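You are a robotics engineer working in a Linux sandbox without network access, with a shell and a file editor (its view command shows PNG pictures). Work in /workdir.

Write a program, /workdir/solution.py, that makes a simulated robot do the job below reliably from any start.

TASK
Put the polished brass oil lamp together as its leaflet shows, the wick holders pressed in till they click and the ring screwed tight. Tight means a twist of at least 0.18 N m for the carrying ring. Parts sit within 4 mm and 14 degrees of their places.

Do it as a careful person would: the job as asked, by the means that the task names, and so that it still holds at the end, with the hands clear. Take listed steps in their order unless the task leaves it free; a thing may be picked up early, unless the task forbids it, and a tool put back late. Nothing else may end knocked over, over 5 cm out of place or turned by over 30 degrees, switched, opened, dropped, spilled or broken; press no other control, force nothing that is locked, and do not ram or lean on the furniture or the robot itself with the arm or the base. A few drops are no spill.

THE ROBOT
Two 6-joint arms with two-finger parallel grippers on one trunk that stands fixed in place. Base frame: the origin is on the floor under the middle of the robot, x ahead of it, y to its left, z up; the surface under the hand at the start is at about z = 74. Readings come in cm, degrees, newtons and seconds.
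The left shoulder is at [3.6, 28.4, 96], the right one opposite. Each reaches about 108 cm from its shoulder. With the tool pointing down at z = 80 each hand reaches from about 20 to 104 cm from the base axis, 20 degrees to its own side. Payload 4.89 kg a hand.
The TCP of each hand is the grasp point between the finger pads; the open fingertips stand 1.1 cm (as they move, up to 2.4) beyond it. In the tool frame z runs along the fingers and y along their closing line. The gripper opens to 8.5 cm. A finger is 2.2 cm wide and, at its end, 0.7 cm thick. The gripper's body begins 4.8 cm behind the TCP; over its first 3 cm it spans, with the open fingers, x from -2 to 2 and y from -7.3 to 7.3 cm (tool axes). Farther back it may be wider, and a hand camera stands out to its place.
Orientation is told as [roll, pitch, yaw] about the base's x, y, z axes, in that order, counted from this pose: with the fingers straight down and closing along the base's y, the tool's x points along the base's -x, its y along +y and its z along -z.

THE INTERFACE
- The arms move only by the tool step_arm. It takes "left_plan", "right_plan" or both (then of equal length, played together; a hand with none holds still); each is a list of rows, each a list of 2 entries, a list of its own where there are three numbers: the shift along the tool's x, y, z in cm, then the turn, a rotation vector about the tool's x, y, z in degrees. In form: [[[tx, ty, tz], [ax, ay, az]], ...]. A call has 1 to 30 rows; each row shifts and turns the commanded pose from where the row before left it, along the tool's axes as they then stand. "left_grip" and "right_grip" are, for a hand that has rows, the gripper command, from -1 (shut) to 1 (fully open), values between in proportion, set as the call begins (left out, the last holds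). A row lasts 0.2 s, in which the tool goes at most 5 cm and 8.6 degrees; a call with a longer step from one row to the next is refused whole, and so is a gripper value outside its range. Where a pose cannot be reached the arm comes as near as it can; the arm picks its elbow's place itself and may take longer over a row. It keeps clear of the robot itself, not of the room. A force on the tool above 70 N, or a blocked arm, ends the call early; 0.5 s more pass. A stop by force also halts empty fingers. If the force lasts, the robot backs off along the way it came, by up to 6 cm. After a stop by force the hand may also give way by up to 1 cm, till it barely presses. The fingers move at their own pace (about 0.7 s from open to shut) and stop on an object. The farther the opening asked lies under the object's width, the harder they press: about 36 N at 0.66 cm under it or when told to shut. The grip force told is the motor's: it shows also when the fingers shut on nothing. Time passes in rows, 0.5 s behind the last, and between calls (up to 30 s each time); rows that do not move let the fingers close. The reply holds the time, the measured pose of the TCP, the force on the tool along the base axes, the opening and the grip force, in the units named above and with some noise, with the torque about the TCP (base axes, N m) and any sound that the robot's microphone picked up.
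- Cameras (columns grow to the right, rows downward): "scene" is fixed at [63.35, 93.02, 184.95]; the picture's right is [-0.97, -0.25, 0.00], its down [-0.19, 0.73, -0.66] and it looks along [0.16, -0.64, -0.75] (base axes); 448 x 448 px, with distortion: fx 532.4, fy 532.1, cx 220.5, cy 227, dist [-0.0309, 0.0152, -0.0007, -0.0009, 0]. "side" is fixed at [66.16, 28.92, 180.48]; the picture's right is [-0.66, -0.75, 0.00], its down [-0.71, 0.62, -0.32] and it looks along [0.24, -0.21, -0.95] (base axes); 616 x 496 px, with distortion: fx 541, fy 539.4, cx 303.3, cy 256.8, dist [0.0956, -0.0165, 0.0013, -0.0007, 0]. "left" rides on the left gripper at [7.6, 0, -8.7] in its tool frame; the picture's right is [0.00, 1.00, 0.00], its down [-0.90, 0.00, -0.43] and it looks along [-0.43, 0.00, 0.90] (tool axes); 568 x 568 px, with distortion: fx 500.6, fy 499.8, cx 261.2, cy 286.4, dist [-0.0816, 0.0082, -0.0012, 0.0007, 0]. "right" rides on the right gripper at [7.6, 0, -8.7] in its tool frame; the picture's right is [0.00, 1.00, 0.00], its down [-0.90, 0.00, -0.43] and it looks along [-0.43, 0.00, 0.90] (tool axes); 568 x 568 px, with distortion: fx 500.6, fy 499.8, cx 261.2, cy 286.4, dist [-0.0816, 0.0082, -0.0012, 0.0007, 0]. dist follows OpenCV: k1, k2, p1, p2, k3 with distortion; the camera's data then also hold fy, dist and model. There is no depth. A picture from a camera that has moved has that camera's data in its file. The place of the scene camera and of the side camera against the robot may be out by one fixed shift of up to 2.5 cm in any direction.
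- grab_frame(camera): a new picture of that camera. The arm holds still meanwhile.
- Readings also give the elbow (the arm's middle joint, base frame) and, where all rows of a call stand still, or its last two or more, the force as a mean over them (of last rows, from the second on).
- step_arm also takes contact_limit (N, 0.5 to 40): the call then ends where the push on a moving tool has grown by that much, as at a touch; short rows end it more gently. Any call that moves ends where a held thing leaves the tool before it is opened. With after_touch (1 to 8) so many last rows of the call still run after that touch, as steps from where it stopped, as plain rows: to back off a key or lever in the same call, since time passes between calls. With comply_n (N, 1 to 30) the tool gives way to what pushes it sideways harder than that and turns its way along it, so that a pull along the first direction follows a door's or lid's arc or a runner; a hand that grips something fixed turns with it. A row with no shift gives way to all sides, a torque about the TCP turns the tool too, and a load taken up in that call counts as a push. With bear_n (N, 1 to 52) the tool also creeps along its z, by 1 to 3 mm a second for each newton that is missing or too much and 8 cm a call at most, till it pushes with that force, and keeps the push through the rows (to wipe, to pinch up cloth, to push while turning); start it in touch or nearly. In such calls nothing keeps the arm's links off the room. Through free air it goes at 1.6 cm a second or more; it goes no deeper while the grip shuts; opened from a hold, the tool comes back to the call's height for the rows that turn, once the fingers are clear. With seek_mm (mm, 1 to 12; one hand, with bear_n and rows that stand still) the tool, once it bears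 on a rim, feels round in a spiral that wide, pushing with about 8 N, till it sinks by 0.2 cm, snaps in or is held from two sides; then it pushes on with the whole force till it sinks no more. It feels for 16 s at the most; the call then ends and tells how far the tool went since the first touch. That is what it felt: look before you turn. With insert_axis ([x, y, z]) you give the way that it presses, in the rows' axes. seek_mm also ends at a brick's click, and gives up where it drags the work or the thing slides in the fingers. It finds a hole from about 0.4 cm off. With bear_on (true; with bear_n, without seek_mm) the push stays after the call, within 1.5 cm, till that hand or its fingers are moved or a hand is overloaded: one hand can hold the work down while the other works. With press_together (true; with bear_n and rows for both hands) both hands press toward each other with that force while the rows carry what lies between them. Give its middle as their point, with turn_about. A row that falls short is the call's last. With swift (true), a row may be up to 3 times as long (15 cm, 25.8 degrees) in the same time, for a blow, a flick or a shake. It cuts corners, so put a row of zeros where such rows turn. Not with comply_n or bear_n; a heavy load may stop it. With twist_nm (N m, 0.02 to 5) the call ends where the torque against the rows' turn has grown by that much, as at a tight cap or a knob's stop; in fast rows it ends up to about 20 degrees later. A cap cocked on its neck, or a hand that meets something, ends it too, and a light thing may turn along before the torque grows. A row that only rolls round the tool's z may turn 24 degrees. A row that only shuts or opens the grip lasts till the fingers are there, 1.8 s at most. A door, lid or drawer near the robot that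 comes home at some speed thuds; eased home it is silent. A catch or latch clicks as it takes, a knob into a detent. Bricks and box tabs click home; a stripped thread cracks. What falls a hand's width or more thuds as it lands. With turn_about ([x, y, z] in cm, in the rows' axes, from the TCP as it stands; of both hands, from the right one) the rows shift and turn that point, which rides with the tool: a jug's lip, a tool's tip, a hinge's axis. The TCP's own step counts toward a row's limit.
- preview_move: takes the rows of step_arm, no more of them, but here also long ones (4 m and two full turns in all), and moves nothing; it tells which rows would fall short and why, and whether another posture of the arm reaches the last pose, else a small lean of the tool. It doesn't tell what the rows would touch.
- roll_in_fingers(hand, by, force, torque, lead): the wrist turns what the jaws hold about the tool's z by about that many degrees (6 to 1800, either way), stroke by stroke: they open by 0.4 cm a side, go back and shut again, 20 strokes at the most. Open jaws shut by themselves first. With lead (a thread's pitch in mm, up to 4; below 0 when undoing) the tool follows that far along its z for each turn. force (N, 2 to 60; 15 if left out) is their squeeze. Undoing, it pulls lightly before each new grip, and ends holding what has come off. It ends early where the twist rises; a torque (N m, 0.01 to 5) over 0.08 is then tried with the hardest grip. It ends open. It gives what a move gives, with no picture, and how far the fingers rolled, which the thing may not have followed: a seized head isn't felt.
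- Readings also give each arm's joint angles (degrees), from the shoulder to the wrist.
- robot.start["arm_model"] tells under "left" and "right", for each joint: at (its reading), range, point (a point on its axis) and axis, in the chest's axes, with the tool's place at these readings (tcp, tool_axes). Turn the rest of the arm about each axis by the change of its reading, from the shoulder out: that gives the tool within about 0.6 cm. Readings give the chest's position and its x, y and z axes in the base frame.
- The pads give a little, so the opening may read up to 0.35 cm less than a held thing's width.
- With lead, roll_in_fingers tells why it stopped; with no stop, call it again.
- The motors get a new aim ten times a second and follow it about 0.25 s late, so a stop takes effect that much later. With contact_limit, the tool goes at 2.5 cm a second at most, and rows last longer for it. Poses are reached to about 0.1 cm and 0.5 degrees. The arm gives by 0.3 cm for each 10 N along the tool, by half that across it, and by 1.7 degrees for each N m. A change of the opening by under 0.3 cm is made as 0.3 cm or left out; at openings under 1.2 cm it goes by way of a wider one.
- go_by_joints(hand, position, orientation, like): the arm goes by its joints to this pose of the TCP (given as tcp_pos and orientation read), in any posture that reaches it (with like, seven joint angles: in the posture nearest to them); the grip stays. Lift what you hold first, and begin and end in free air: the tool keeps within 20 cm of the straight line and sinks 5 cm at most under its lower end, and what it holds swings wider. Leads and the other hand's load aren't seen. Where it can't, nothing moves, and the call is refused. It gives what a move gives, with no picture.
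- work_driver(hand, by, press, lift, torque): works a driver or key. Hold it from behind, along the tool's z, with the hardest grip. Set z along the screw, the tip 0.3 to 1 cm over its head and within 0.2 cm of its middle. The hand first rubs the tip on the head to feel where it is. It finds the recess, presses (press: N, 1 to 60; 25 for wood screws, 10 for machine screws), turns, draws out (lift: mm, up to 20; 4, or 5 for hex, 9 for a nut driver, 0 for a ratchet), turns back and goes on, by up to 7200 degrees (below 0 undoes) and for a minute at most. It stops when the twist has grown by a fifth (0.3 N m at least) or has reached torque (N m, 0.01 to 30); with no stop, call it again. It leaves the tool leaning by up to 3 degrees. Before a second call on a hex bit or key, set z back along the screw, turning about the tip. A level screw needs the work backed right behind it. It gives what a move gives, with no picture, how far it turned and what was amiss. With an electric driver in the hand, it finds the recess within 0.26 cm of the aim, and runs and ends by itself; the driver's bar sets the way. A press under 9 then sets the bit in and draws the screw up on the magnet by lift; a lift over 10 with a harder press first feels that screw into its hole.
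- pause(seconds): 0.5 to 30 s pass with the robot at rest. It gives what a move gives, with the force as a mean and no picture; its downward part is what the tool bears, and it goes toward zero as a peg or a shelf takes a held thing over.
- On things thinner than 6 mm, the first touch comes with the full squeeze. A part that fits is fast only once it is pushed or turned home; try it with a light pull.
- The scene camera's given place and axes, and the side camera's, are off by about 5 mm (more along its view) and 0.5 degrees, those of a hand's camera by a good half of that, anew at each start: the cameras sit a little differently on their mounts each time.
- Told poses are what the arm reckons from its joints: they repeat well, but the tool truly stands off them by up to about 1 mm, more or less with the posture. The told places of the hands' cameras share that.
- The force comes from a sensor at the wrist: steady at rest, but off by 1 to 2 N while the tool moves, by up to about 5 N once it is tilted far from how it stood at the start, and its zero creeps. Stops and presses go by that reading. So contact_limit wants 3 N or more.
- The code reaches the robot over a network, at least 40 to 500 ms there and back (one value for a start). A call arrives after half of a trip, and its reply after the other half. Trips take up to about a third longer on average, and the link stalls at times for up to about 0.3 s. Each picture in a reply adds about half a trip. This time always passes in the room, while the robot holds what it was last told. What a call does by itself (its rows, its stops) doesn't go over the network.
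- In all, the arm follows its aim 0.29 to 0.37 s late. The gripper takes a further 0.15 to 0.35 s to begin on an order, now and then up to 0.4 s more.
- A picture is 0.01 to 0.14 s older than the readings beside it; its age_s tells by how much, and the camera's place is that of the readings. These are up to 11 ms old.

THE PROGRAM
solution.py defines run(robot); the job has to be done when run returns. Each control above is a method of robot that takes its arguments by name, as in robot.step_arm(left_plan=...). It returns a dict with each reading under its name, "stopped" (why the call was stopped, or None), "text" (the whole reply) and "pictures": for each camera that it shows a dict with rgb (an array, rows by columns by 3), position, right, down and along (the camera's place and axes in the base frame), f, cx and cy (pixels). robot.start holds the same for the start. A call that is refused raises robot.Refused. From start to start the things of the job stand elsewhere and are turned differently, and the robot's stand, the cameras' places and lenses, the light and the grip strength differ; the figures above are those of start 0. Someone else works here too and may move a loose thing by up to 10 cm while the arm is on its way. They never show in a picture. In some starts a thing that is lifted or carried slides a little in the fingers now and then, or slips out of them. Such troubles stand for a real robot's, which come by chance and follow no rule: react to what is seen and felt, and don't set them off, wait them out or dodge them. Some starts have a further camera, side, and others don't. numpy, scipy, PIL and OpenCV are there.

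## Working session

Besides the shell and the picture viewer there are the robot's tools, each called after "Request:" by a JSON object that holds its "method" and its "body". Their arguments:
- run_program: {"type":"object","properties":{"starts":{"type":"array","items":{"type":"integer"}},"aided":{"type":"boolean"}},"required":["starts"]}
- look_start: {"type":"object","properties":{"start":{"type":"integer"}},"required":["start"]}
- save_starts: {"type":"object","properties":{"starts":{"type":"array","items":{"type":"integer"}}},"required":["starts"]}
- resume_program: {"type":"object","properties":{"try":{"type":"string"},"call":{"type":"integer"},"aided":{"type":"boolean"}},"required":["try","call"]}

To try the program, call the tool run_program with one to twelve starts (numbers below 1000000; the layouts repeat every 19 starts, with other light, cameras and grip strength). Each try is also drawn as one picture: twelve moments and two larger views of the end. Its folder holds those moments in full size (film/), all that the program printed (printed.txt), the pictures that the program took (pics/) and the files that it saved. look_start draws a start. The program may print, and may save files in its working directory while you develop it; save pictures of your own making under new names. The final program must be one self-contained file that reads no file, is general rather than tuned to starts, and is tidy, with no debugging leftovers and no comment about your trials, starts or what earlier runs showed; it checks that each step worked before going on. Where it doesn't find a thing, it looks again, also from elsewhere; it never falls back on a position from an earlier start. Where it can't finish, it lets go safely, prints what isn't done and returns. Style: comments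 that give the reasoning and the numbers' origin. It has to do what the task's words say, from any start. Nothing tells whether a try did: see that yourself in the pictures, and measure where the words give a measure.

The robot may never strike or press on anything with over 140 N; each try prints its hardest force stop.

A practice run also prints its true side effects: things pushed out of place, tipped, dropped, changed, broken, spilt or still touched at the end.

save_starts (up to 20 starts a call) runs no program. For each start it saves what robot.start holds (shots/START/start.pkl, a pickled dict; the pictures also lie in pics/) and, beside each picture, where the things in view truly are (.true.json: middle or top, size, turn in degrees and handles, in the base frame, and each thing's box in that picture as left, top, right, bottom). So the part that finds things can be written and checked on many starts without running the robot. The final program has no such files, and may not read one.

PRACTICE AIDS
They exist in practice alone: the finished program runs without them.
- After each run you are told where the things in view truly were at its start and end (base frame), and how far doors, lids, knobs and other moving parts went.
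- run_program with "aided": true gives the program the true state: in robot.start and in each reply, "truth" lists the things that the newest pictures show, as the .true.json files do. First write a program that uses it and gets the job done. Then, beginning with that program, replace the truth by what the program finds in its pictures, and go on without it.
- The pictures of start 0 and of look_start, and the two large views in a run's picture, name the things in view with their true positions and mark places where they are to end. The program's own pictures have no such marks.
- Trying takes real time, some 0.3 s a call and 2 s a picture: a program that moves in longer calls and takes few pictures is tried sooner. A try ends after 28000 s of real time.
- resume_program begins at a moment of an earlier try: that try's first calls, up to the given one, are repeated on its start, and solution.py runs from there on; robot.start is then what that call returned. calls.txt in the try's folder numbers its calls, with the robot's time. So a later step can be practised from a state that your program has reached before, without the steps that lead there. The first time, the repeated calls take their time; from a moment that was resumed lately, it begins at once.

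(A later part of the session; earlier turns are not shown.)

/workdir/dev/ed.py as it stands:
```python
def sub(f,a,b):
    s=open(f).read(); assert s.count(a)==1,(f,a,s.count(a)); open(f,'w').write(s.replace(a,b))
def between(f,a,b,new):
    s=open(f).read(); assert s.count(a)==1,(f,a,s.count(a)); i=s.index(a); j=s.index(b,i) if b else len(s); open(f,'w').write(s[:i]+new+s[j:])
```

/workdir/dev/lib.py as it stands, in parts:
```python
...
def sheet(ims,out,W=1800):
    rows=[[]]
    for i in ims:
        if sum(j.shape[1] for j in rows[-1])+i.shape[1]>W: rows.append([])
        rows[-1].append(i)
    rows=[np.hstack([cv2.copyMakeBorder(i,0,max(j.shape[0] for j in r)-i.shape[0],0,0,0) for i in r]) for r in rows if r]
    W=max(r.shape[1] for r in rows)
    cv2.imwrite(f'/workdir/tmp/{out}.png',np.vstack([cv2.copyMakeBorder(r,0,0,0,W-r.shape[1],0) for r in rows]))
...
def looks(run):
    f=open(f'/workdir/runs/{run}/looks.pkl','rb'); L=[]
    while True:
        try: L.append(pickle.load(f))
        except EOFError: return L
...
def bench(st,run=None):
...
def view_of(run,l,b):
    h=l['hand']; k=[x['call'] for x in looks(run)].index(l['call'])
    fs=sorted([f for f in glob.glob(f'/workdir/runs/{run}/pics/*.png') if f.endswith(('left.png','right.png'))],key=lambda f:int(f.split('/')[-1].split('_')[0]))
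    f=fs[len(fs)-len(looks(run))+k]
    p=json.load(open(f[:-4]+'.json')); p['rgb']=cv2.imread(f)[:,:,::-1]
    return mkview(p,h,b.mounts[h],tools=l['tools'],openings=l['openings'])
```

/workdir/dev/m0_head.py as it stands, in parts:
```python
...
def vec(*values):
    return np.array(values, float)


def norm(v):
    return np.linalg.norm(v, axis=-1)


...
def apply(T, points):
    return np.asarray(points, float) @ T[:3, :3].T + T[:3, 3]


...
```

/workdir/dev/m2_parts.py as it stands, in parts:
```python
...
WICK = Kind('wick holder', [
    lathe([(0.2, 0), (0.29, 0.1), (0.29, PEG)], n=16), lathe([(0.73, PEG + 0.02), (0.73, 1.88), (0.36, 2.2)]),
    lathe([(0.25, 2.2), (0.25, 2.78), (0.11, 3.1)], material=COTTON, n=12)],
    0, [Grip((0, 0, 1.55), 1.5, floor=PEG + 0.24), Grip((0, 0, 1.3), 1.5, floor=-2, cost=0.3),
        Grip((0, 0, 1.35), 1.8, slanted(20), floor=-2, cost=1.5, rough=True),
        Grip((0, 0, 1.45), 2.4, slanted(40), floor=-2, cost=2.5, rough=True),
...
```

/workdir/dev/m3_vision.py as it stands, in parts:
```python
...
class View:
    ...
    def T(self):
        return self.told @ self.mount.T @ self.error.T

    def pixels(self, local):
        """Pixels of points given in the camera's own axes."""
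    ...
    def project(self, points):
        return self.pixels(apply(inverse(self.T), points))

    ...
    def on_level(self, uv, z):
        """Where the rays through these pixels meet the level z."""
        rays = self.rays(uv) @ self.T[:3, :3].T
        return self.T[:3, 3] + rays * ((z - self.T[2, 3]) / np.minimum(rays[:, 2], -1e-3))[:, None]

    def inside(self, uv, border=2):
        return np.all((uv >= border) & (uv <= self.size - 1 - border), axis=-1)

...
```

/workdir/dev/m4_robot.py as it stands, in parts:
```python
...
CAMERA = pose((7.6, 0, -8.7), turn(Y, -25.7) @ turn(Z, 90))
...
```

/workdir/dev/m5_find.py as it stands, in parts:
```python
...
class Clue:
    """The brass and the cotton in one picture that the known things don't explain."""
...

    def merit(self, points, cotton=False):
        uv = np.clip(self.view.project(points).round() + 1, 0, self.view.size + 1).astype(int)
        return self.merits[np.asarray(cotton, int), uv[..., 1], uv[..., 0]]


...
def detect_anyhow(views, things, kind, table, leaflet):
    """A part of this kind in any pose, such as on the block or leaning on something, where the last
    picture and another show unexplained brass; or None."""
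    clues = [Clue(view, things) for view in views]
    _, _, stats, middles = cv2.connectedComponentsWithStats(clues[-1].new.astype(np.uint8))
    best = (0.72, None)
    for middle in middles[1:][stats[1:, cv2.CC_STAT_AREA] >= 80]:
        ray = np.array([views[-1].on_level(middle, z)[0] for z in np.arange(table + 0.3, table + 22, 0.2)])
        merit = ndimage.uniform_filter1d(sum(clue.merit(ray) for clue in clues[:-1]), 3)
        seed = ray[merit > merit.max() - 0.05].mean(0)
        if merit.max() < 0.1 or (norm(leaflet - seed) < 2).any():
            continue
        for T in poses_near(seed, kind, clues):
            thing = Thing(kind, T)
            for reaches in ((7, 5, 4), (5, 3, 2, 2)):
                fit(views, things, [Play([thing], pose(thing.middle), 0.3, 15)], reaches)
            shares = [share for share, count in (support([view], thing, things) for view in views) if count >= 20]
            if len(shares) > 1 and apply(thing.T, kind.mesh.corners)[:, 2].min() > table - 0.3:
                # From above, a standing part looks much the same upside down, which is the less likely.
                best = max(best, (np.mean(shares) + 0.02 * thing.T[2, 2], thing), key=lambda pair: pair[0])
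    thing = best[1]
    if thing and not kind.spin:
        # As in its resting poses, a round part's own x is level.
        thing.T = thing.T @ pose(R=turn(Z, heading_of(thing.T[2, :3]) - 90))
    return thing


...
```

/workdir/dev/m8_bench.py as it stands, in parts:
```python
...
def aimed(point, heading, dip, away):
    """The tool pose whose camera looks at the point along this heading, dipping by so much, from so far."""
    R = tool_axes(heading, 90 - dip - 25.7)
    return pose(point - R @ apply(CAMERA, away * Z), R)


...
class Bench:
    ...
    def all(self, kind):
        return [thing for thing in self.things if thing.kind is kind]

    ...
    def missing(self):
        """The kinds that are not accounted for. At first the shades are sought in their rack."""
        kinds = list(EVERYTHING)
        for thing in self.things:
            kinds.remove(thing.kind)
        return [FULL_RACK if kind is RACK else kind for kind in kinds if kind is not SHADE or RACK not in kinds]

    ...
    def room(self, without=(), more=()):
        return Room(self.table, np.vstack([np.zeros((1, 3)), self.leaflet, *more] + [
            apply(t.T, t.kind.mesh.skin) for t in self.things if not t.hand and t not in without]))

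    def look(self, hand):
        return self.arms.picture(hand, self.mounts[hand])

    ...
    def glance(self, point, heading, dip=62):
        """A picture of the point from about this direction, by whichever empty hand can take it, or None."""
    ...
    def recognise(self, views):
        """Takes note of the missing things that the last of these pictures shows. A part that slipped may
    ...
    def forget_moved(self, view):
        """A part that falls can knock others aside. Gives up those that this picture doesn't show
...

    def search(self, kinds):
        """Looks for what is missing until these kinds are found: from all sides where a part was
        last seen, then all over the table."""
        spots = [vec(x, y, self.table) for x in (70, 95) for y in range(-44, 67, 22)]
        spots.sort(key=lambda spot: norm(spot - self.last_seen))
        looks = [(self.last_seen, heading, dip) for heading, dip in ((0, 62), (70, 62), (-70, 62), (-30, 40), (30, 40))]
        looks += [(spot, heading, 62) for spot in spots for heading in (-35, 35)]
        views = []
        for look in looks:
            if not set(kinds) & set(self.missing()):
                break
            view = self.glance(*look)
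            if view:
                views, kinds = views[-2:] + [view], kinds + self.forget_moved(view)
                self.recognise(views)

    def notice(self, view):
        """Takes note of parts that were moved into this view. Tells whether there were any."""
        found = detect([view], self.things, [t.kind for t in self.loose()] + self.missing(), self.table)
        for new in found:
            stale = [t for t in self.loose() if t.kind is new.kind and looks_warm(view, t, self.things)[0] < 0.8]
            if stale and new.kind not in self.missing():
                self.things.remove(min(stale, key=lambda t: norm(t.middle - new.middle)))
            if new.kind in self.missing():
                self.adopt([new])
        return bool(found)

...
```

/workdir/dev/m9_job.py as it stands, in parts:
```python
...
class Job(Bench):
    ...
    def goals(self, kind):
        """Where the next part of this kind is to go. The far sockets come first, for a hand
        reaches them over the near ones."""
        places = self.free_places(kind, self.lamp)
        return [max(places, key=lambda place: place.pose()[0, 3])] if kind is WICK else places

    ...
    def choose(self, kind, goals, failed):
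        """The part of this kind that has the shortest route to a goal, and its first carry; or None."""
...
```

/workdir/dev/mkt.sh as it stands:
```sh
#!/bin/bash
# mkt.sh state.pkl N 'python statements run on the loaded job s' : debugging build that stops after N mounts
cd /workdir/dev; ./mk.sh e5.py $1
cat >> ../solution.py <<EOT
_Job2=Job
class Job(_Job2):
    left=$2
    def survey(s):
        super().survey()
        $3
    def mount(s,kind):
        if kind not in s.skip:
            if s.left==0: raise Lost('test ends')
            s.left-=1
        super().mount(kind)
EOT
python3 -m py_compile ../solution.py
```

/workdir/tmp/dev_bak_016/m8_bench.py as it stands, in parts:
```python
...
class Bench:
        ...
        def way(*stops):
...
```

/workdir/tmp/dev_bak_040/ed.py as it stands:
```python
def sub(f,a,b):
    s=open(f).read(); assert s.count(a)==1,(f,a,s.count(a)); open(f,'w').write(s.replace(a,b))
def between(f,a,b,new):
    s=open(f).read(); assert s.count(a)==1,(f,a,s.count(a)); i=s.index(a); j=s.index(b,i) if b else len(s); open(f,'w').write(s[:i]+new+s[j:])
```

View /workdir/runs/044_start242/film.png

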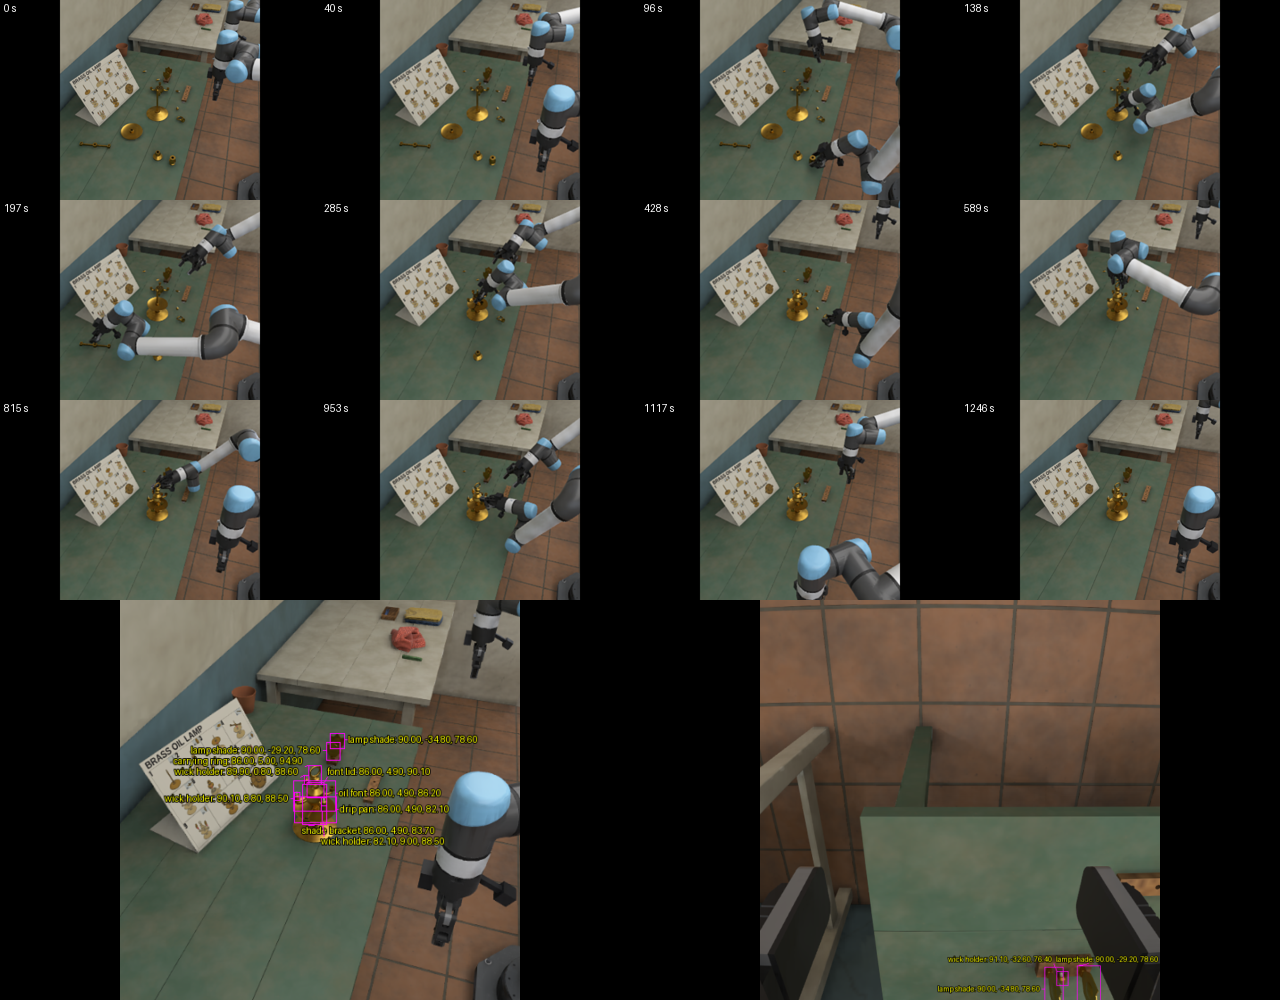

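```bash
cd /workdir/dev; cat t_see.py; cat > t_242.py <<'E'
from lib import *
run='044_start242'; L=[l for l in looks(run) if l['call']>=425]
ims=[]
for l in L:
    b=bench(l,run); v=view_of(run,l,b); uv=v.project(vec(91.1,-32.6,76.4)[None])[0]
    tr=l['truth']; tr=(tr['things'] if isinstance(tr,dict) else tr) or []
    if v.inside(uv[None],20)[0]:
        c=Clue(v,b.things); x,y=uv.astype(int); a=np.s_[max(y-60,0):y+60,max(x-60,0):x+60]
        im=v.rgb[a][:,:,::-1].astype(np.uint8); m=(c.new[a]*255).astype(np.uint8)
        im=np.hstack([im,np.dstack([m]*3)]); im=cv2.resize(im,None,fx=2,fy=2,interpolation=cv2.INTER_CUBIC)
        cv2.putText(im,str(l['call']),(5,20),0,.7,(255,255,255),2); ims.append(im)
        print(l['call'],l['hand'],uv,c.new[max(y-25,0):y+25,max(x-25,0):x+25].sum(),v.T[:3,3])
print([l['call'] for l in L])
sheet(ims,'w242',1500)
E
python3 t_242.py
```

```text
from lib import *
import sys
run=sys.argv[1]; L=looks(run); ims=[]
for c in map(int,sys.argv[3:]):
    l=[x for x in L if x['call']==c][0]; b=bench(l); v=view_of(run,l,b)
    ims.append(draw(v,b.things,sc=1.5,which=[t for t in b.things if sys.argv[2] in t.kind.name],crop=False))
sheet(ims,'see')
429 right [191.55 125.65] 795 [ 85.7  -28.43 107.19]
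431 right [362.95 159.03] 0 [ 86.42 -45.62 102.63]
433 right [ 80.9  248.32] 0 [ 86.2  -11.05 102.63]
435 right [ 93.24 228.22] 0 [ 78.29 -13.91  98.15]
437 right [308.9  167.83] 43 [ 78.57 -42.95  97.99]
439 right [117.  339.1] 0 [ 80.37 -11.95 107.02]
441 right [161.19 178.66] 731 [ 80.51 -32.47 107.13]
443 right [380.45 174.78] 711 [ 80.18 -34.04 107.16]
445 right [417.95 344.08] 0 [ 80.48 -54.46 107.1 ]
451 right [298.93 517.56] 219 [ 55.11 -12.12 107.  ]
455 right [521.83 418.65] 0 [ 55.23 -34.02 107.06]
457 right [232.39 523.12] 33 [ 55.53 -54.42 107.29]
488 right [188.29 127.09] 807 [ 85.81 -28.41 107.06]
490 right [366.25 159.5 ] 0 [ 86.57 -45.61 102.79]
492 right [ 78.02 248.43] 0 [ 86.11 -11.17 102.71]
494 right [ 93.95 230.72] 0 [ 78.31 -13.82  98.  ]
496 right [312.68 167.16] 68 [ 78.54 -42.88  98.07]
498 right [119.12 339.17] 0 [ 80.33 -12.07 107.28]
500 right [158.37 178.09] 745 [ 80.45 -32.47 107.04]
502 right [378.42 173.09] 705 [ 80.21 -33.98 107.13]
504 right [419.45 344.55] 0 [ 80.43 -54.46 107.12]
510 right [297.65 522.29] 230 [ 55.12 -12.13 107.14]
514 right [519.66 416.  ] 0 [ 55.17 -33.99 107.14]
516 right [233.93 523.14] 28 [ 55.58 -54.45 107.11]
[429, 431, 433, 435, 437, 439, 441, 443, 445, 447, 449, 451, 453, 455, 457, 459, 461, 464, 466, 468, 470, 472, 474, 476, 478, 480, 482, 484, 486, 488, 490, 492, 494, 496, 498, 500, 502, 504, 506, 508, 510, 512, 514, 516, 518, 520, 522, 524, 526, 528, 530, 532, 534, 536, 538, 540, 542, 544]
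```

View /workdir/tmp/w242.png

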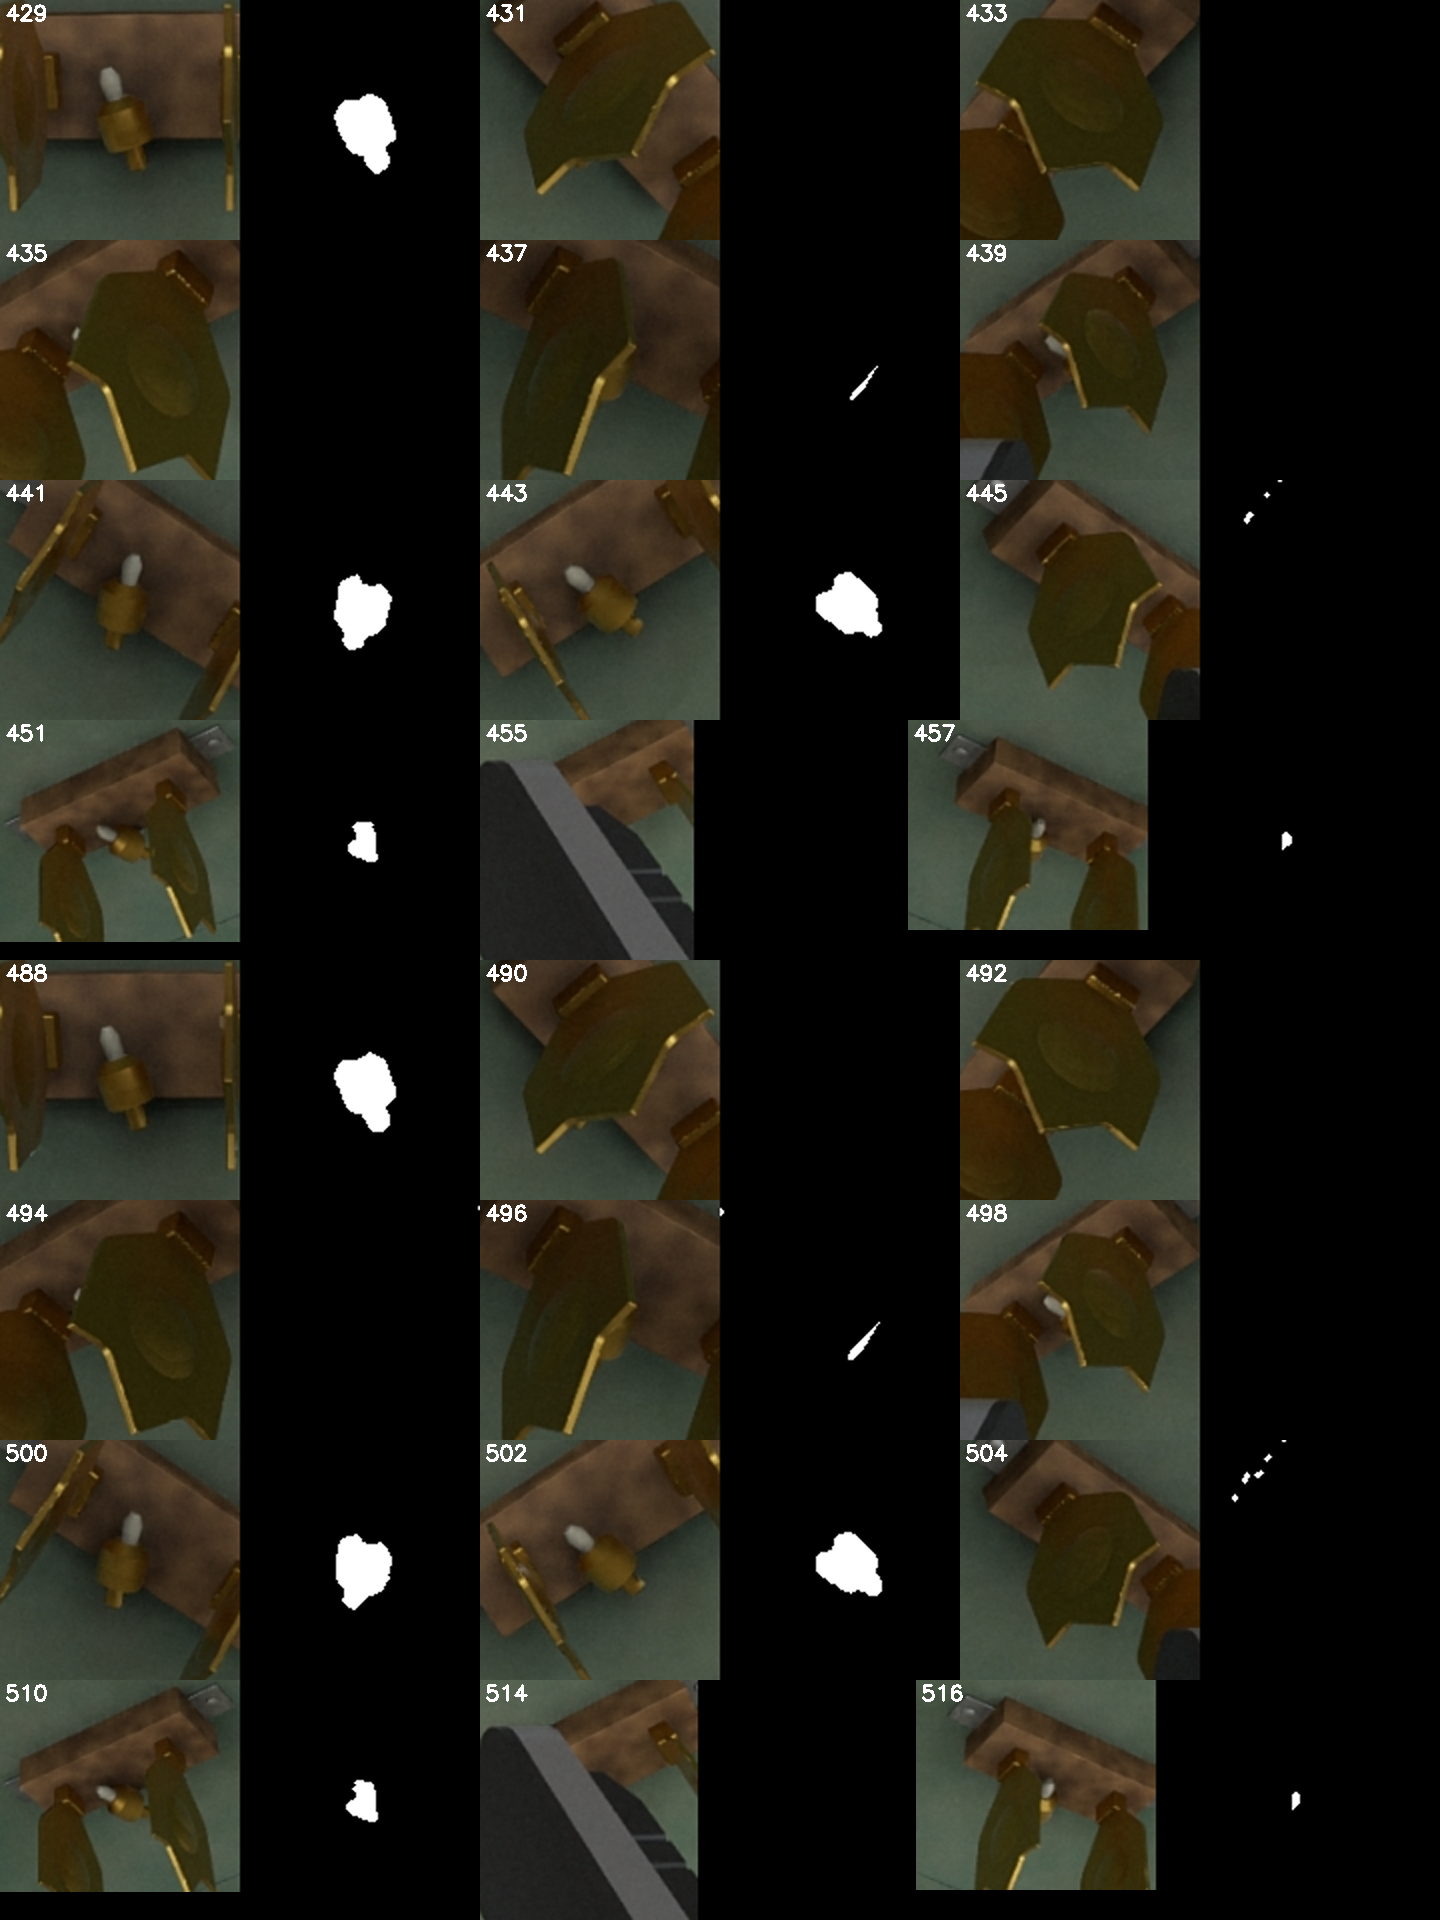

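```bash
cd /workdir/dev; cat > t_242b.py <<'E'
from lib import *
import time
run='044_start242'; L=[l for l in looks(run) if 425<=l['call']<488]
V={}
for l in L:
    b=bench(l,run); v=V[l['call']]=view_of(run,l,b); c=Clue(v,b.things)
    _,_,stats,middles=cv2.connectedComponentsWithStats(c.new.astype(np.uint8))
    out=[]
    for s,m in zip(stats[1:],middles[1:]):
        if s[4]>=150:
            p=v.on_level(m,b.table+1)[0]; ray=np.linspace(p,v.T[:3,3],40)
            if cKDTree(b.leaflet).query(ray)[0].min()>2: out.append((int(s[4]),p.round(0).tolist()))
    print(l['call'],out)
t0=time.time()
t=detect_anyhow([V[429],V[451],V[441]],b.things,WICK,b.table,b.leaflet); print(t and (t.middle,t.T[:3,2]),time.time()-t0)
t=detect_anyhow([V[429],V[441]],b.things,WICK,b.table,b.leaflet); print(t and (t.middle,t.T[:3,2]),time.time()-t0)
b.things.append(t)
m=b.choose(WICK,b.goals(WICK),[]); print(m and (m[1].hand,WICK.grips.index(m[1].grip),m[1].cost,m[1].opening,m[1].place.host),time.time()-t0)
E
python3 t_242b.py
```

```text
429 [(803, [92.0, -33.0, 75.0])]
431 []
433 []
435 []
437 []
439 []
441 [(731, [92.0, -32.0, 75.0])]
443 [(711, [92.0, -32.0, 75.0])]
445 []
447 []
449 []
451 [(219, [93.0, -33.0, 75.0])]
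453 []
455 []
457 []
459 []
461 []
464 []
466 []
468 []
470 []
472 []
474 []
476 []
478 []
480 []
482 []
484 []
486 []
(array([ 91.04, -32.55,  76.41]), array([-0.96, -0.27,  0.05])) 1.3318476676940918
(array([ 91.07, -32.56,  76.3 ]), array([-0.96, -0.27,  0.05])) 2.2761449813842773
('right', 4, np.float64(7.004721488548949), 5.300000000000001, None) 14.220535039901733
```

```bash
cd /workdir/dev; python3 - <<'E'
from ed import *
sub('m5_find.py','''    def merit(self, points, cotton=False):
''','''    def patches(self, least):
        """The middles of those patches of new brass that have so many pixels."""
        _, _, stats, middles = cv2.connectedComponentsWithStats(self.new.astype(np.uint8))
        return middles[1:][stats[1:, cv2.CC_STAT_AREA] >= least]

    def merit(self, points, cotton=False):
''')
sub('m5_find.py','''    _, _, stats, middles = cv2.connectedComponentsWithStats(clues[-1].new.astype(np.uint8))
    best = (0.72, None)
    for middle in middles[1:][stats[1:, cv2.CC_STAT_AREA] >= 80]:
''','''    best = (0.72, None)
    for middle in clues[-1].patches(80):
''')
between('m8_bench.py','    def search(self, kinds):','    def notice(','''    def clear_looks(self, point):
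        """Three looks at a point, from flat to steep, each from the side on which least stands in the way."""
        tree = self.room().tree

        def gap(look):
            sight = [apply(aimed(*look, away), CAMERA[:3, 3]) for away in range(3, 15)]
            return min(tree.query(sight)[0].min(), 2.5) - abs(look[1]) / 200

        return [max(((point, heading, dip) for heading in range(-90, 91, 15)), key=gap) for dip in (40, 58, 76)]

    def search(self, kinds):
        """Looks for what is missing until these kinds are found: from all sides where a part was
        last seen, then all over the table."""
        spots = [vec(x, y, self.table) for x in (70, 95) for y in range(-44, 67, 22)]
        spots.sort(key=lambda spot: norm(spot - self.last_seen))
        looks = [(self.last_seen, heading, dip) for heading, dip in ((0, 62), (70, 62), (-70, 62), (-30, 40), (30, 40))]
        looks += [(spot, heading, 62) for spot in spots for heading in (-35, 35)]
        views, glimpses = [], []
        while looks and set(kinds) & set(self.missing()):
            view = self.glance(*looks.pop(0))
            if not view:
                continue
            views, kinds = views[-2:] + [view], kinds + self.forget_moved(view)
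            self.recognise(views)
            # Brass that the next two pictures don't explain may lie in a nook, and gets looks of its own.
            for middle in Clue(view, self.things).patches(150):
                spot = view.on_level(middle, self.table + 2)[0]
                drawn = (norm(self.leaflet[:, None] - np.linspace(spot, view.T[:3, 3], 30)) < 2).any()
                if not drawn and len(glimpses) < 5 and all(norm(spot - other) > 5 for other in glimpses):
                    print('  glimpse', spot, [look[1:] for look in self.clear_looks(spot)])
                    glimpses.append(spot)
                    looks[2:2] = self.clear_looks(spot)

''')
E
./mkt.sh /workdir/runs/044_start242/state_409.pkl 3 's.lose([t for t in s.loose() if t.kind is WICK][0]); s.last_seen=vec(103.5,-28,s.table)'; sed -n 420,430p /workdir/runs/044_start242/calls.txt
```

```text
420 995.3 s step_arm
421 996.4 s step_arm
422 997.4 s step_arm
423 998.5 s step_arm
424 999.6 s step_arm
425 1001.1 s step_arm
426 1002.3 s step_arm
427 1004.5 s step_arm
428 1006.4 s step_arm
429 1006.7 s grab_frame
430 1009.1 s step_arm
```

Request:
{"method": "resume_program", "body": {"try": "044_start242", "call": 427, "aided": true}}

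```text
start 242: the program ran to its end; ended at 1282 s after 123 calls; force stops 0; side effects: none; picture: runs/045_start242/film.png
truly, at the start (base frame, cm): baluster middle [68.1, 36.8, 76.3], turned -157.0 degrees; drip pan middle [95.2, 23.7, 74.9], turned -155.0 degrees; shade bracket middle [110.1, 38.8, 74.7], turned -168.0 degrees; oil font middle [91.0, -16.0, 75.8], turned 150.0 degrees; font lid middle [76.1, 35.5, 76.1], turned 119.0 degrees; lamp shade middle [90.0, -29.2, 78.6], turned -90.0 degrees; lamp shade middle [90.0, -34.8, 78.6], turned -90.0 degrees; wick holder middle [75.2, -2.6, 74.7], turned -77.0 degrees; wick holder middle [96.0, -28.1, 74.7], turned -140.0 degrees; wick holder middle [79.2, -19.5, 74.7], turned 176.0 degrees; wick holder middle [108.9, -35.3, 74.7], turned -146.0 degrees; carrying ring middle [71.3, 5.8, 74.9], turned 52.0 degrees; lamp foot middle [86.0, 5.0, 83.5], turned -90.0 degrees
truly, at the end (base frame, cm): baluster middle [86.1, 5.0, 78.9], turned -174.0 degrees; drip pan middle [86.0, 4.9, 82.1], turned -172.0 degrees; shade bracket middle [86.0, 4.9, 83.7], turned 89.0 degrees; oil font middle [86.0, 4.9, 86.2], turned 179.0 degrees; font lid middle [86.0, 4.9, 90.1], turned 91.0 degrees; lamp shade middle [86.2, 12.5, 87.4], turned -91.0 degrees; lamp shade middle [85.8, -2.7, 87.4], turned -91.0 degrees; wick holder middle [90.1, 8.8, 88.6], turned 130.0 degrees; wick holder middle [82.1, 9.0, 88.5], turned 173.0 degrees; wick holder middle [89.9, 0.8, 88.6], turned -123.0 degrees; wick holder middle [81.9, 1.0, 88.5], turned -124.0 degrees; carrying ring middle [86.0, 5.0, 94.9], turned 48.0 degrees
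442 wick holder: it is not where it was
525 all on, t = 1262.7
```

```bash
cd /workdir; ls; ls dev; ls runs | tail -20; wc -l dev/m*.py; cat dev/mk.sh dev/final.sh dev/show.sh
```

```text
__pycache__
dev
pics
runs
shots
solution.py
start0
tmp
base0.py
dbg.py
e1.py
e2.py
e3.py
e4.py
e5.py
e6.py
ed.py
final.sh
geomfit.py
grid.py
kin0.py
lib.py
lint.py
m0_head.py
m1_mesh.py
m2_parts.py
m3_vision.py
m4_robot.py
m5_find.py
m6_arms.py
m7_plan.py
m8_bench.py
m9_job.py
mk.sh
mkcar.py
mklay.py
mkt.sh
mont.py
show.sh
t1.py
t_140.py
t_140b.py
t_140c.py
t_140d.py
t_161.py
t_161b.py
t_209.py
t_242.py
t_242b.py
t_any.py
t_arm.py
t_arm2.py
t_b200.py
t_cam.py
t_col.py
t_col2.py
t_detect.py
t_drop.py
t_far.py
t_flat.py
t_fontfit.py
t_geo.py
t_goal.py
t_held.py
t_leaf.py
t_mc.py
t_odd.py
t_over.py
t_plan.py
t_rake.py
t_rake2.py
t_reg.py
t_risk.py
t_rod.py
t_rod2.py
t_see.py
t_self.py
t_self2.py
t_shade.py
t_slide.py
t_stat.py
t_stat2.py
t_sw.py
t_take.py
t_updown.py
t_way.py
t_yaw.py
x1.py
043_start224
043_start225
043_start226
043_start227
043_start229
043_start230
043_start231
044_start232
044_start233
044_start235
044_start237
044_start239
044_start240
044_start241
044_start242
044_start243
044_start244
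044_start245
044_start246
045_start242
    86 dev/m0_head.py
    89 dev/m1_mesh.py
   111 dev/m2_parts.py
   332 dev/m3_vision.py
   178 dev/m4_robot.py
   234 dev/m5_find.py
   203 dev/m6_arms.py
   224 dev/m7_plan.py
   368 dev/m8_bench.py
   521 dev/m9_job.py
    11 dev/mkcar.py
    26 dev/mklay.py
    17 dev/mont.py
  2400 total
#!/bin/bash
# mk.sh extra.py [state.pkl] : debugging build
cd /workdir/dev; cat m[0-9]_*.py dbg.py > ../solution.py
if [ -n "$2" ]; then python3 -c "
import pickle,base64,zlib
print('STATE=pickle.loads(__import__(\"zlib\").decompress(__import__(\"base64\").b64decode(%r)))'%base64.b64encode(zlib.compress(open('$2','rb').read())))" >> ../solution.py; else echo 'STATE=None' >> ../solution.py; fi
cat $1 >> ../solution.py; python3 -m py_compile ../solution.py
#!/bin/bash
# final.sh : the program without its debugging prints
cd /workdir/dev; cat m[0-9]_*.py | grep -v "^ *print('  " > ../solution.py; python3 -m py_compile ../solution.py
#!/bin/bash
# show.sh run from to : log without plain moves
awk -v a=$2 -v b=$3 '{ if ($1 ~ /^[0-9]+$/) n=$1; if (n>=a && n<=b) print }' /workdir/runs/$1/log.txt | grep -v "^[0-9]* [0-9.]* [LR] .* [0-9.]*  *$" | grep -v "seated wick holder\|^[0-9]* picture [a-z]*$" | cut -c1-${4:-210}
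```

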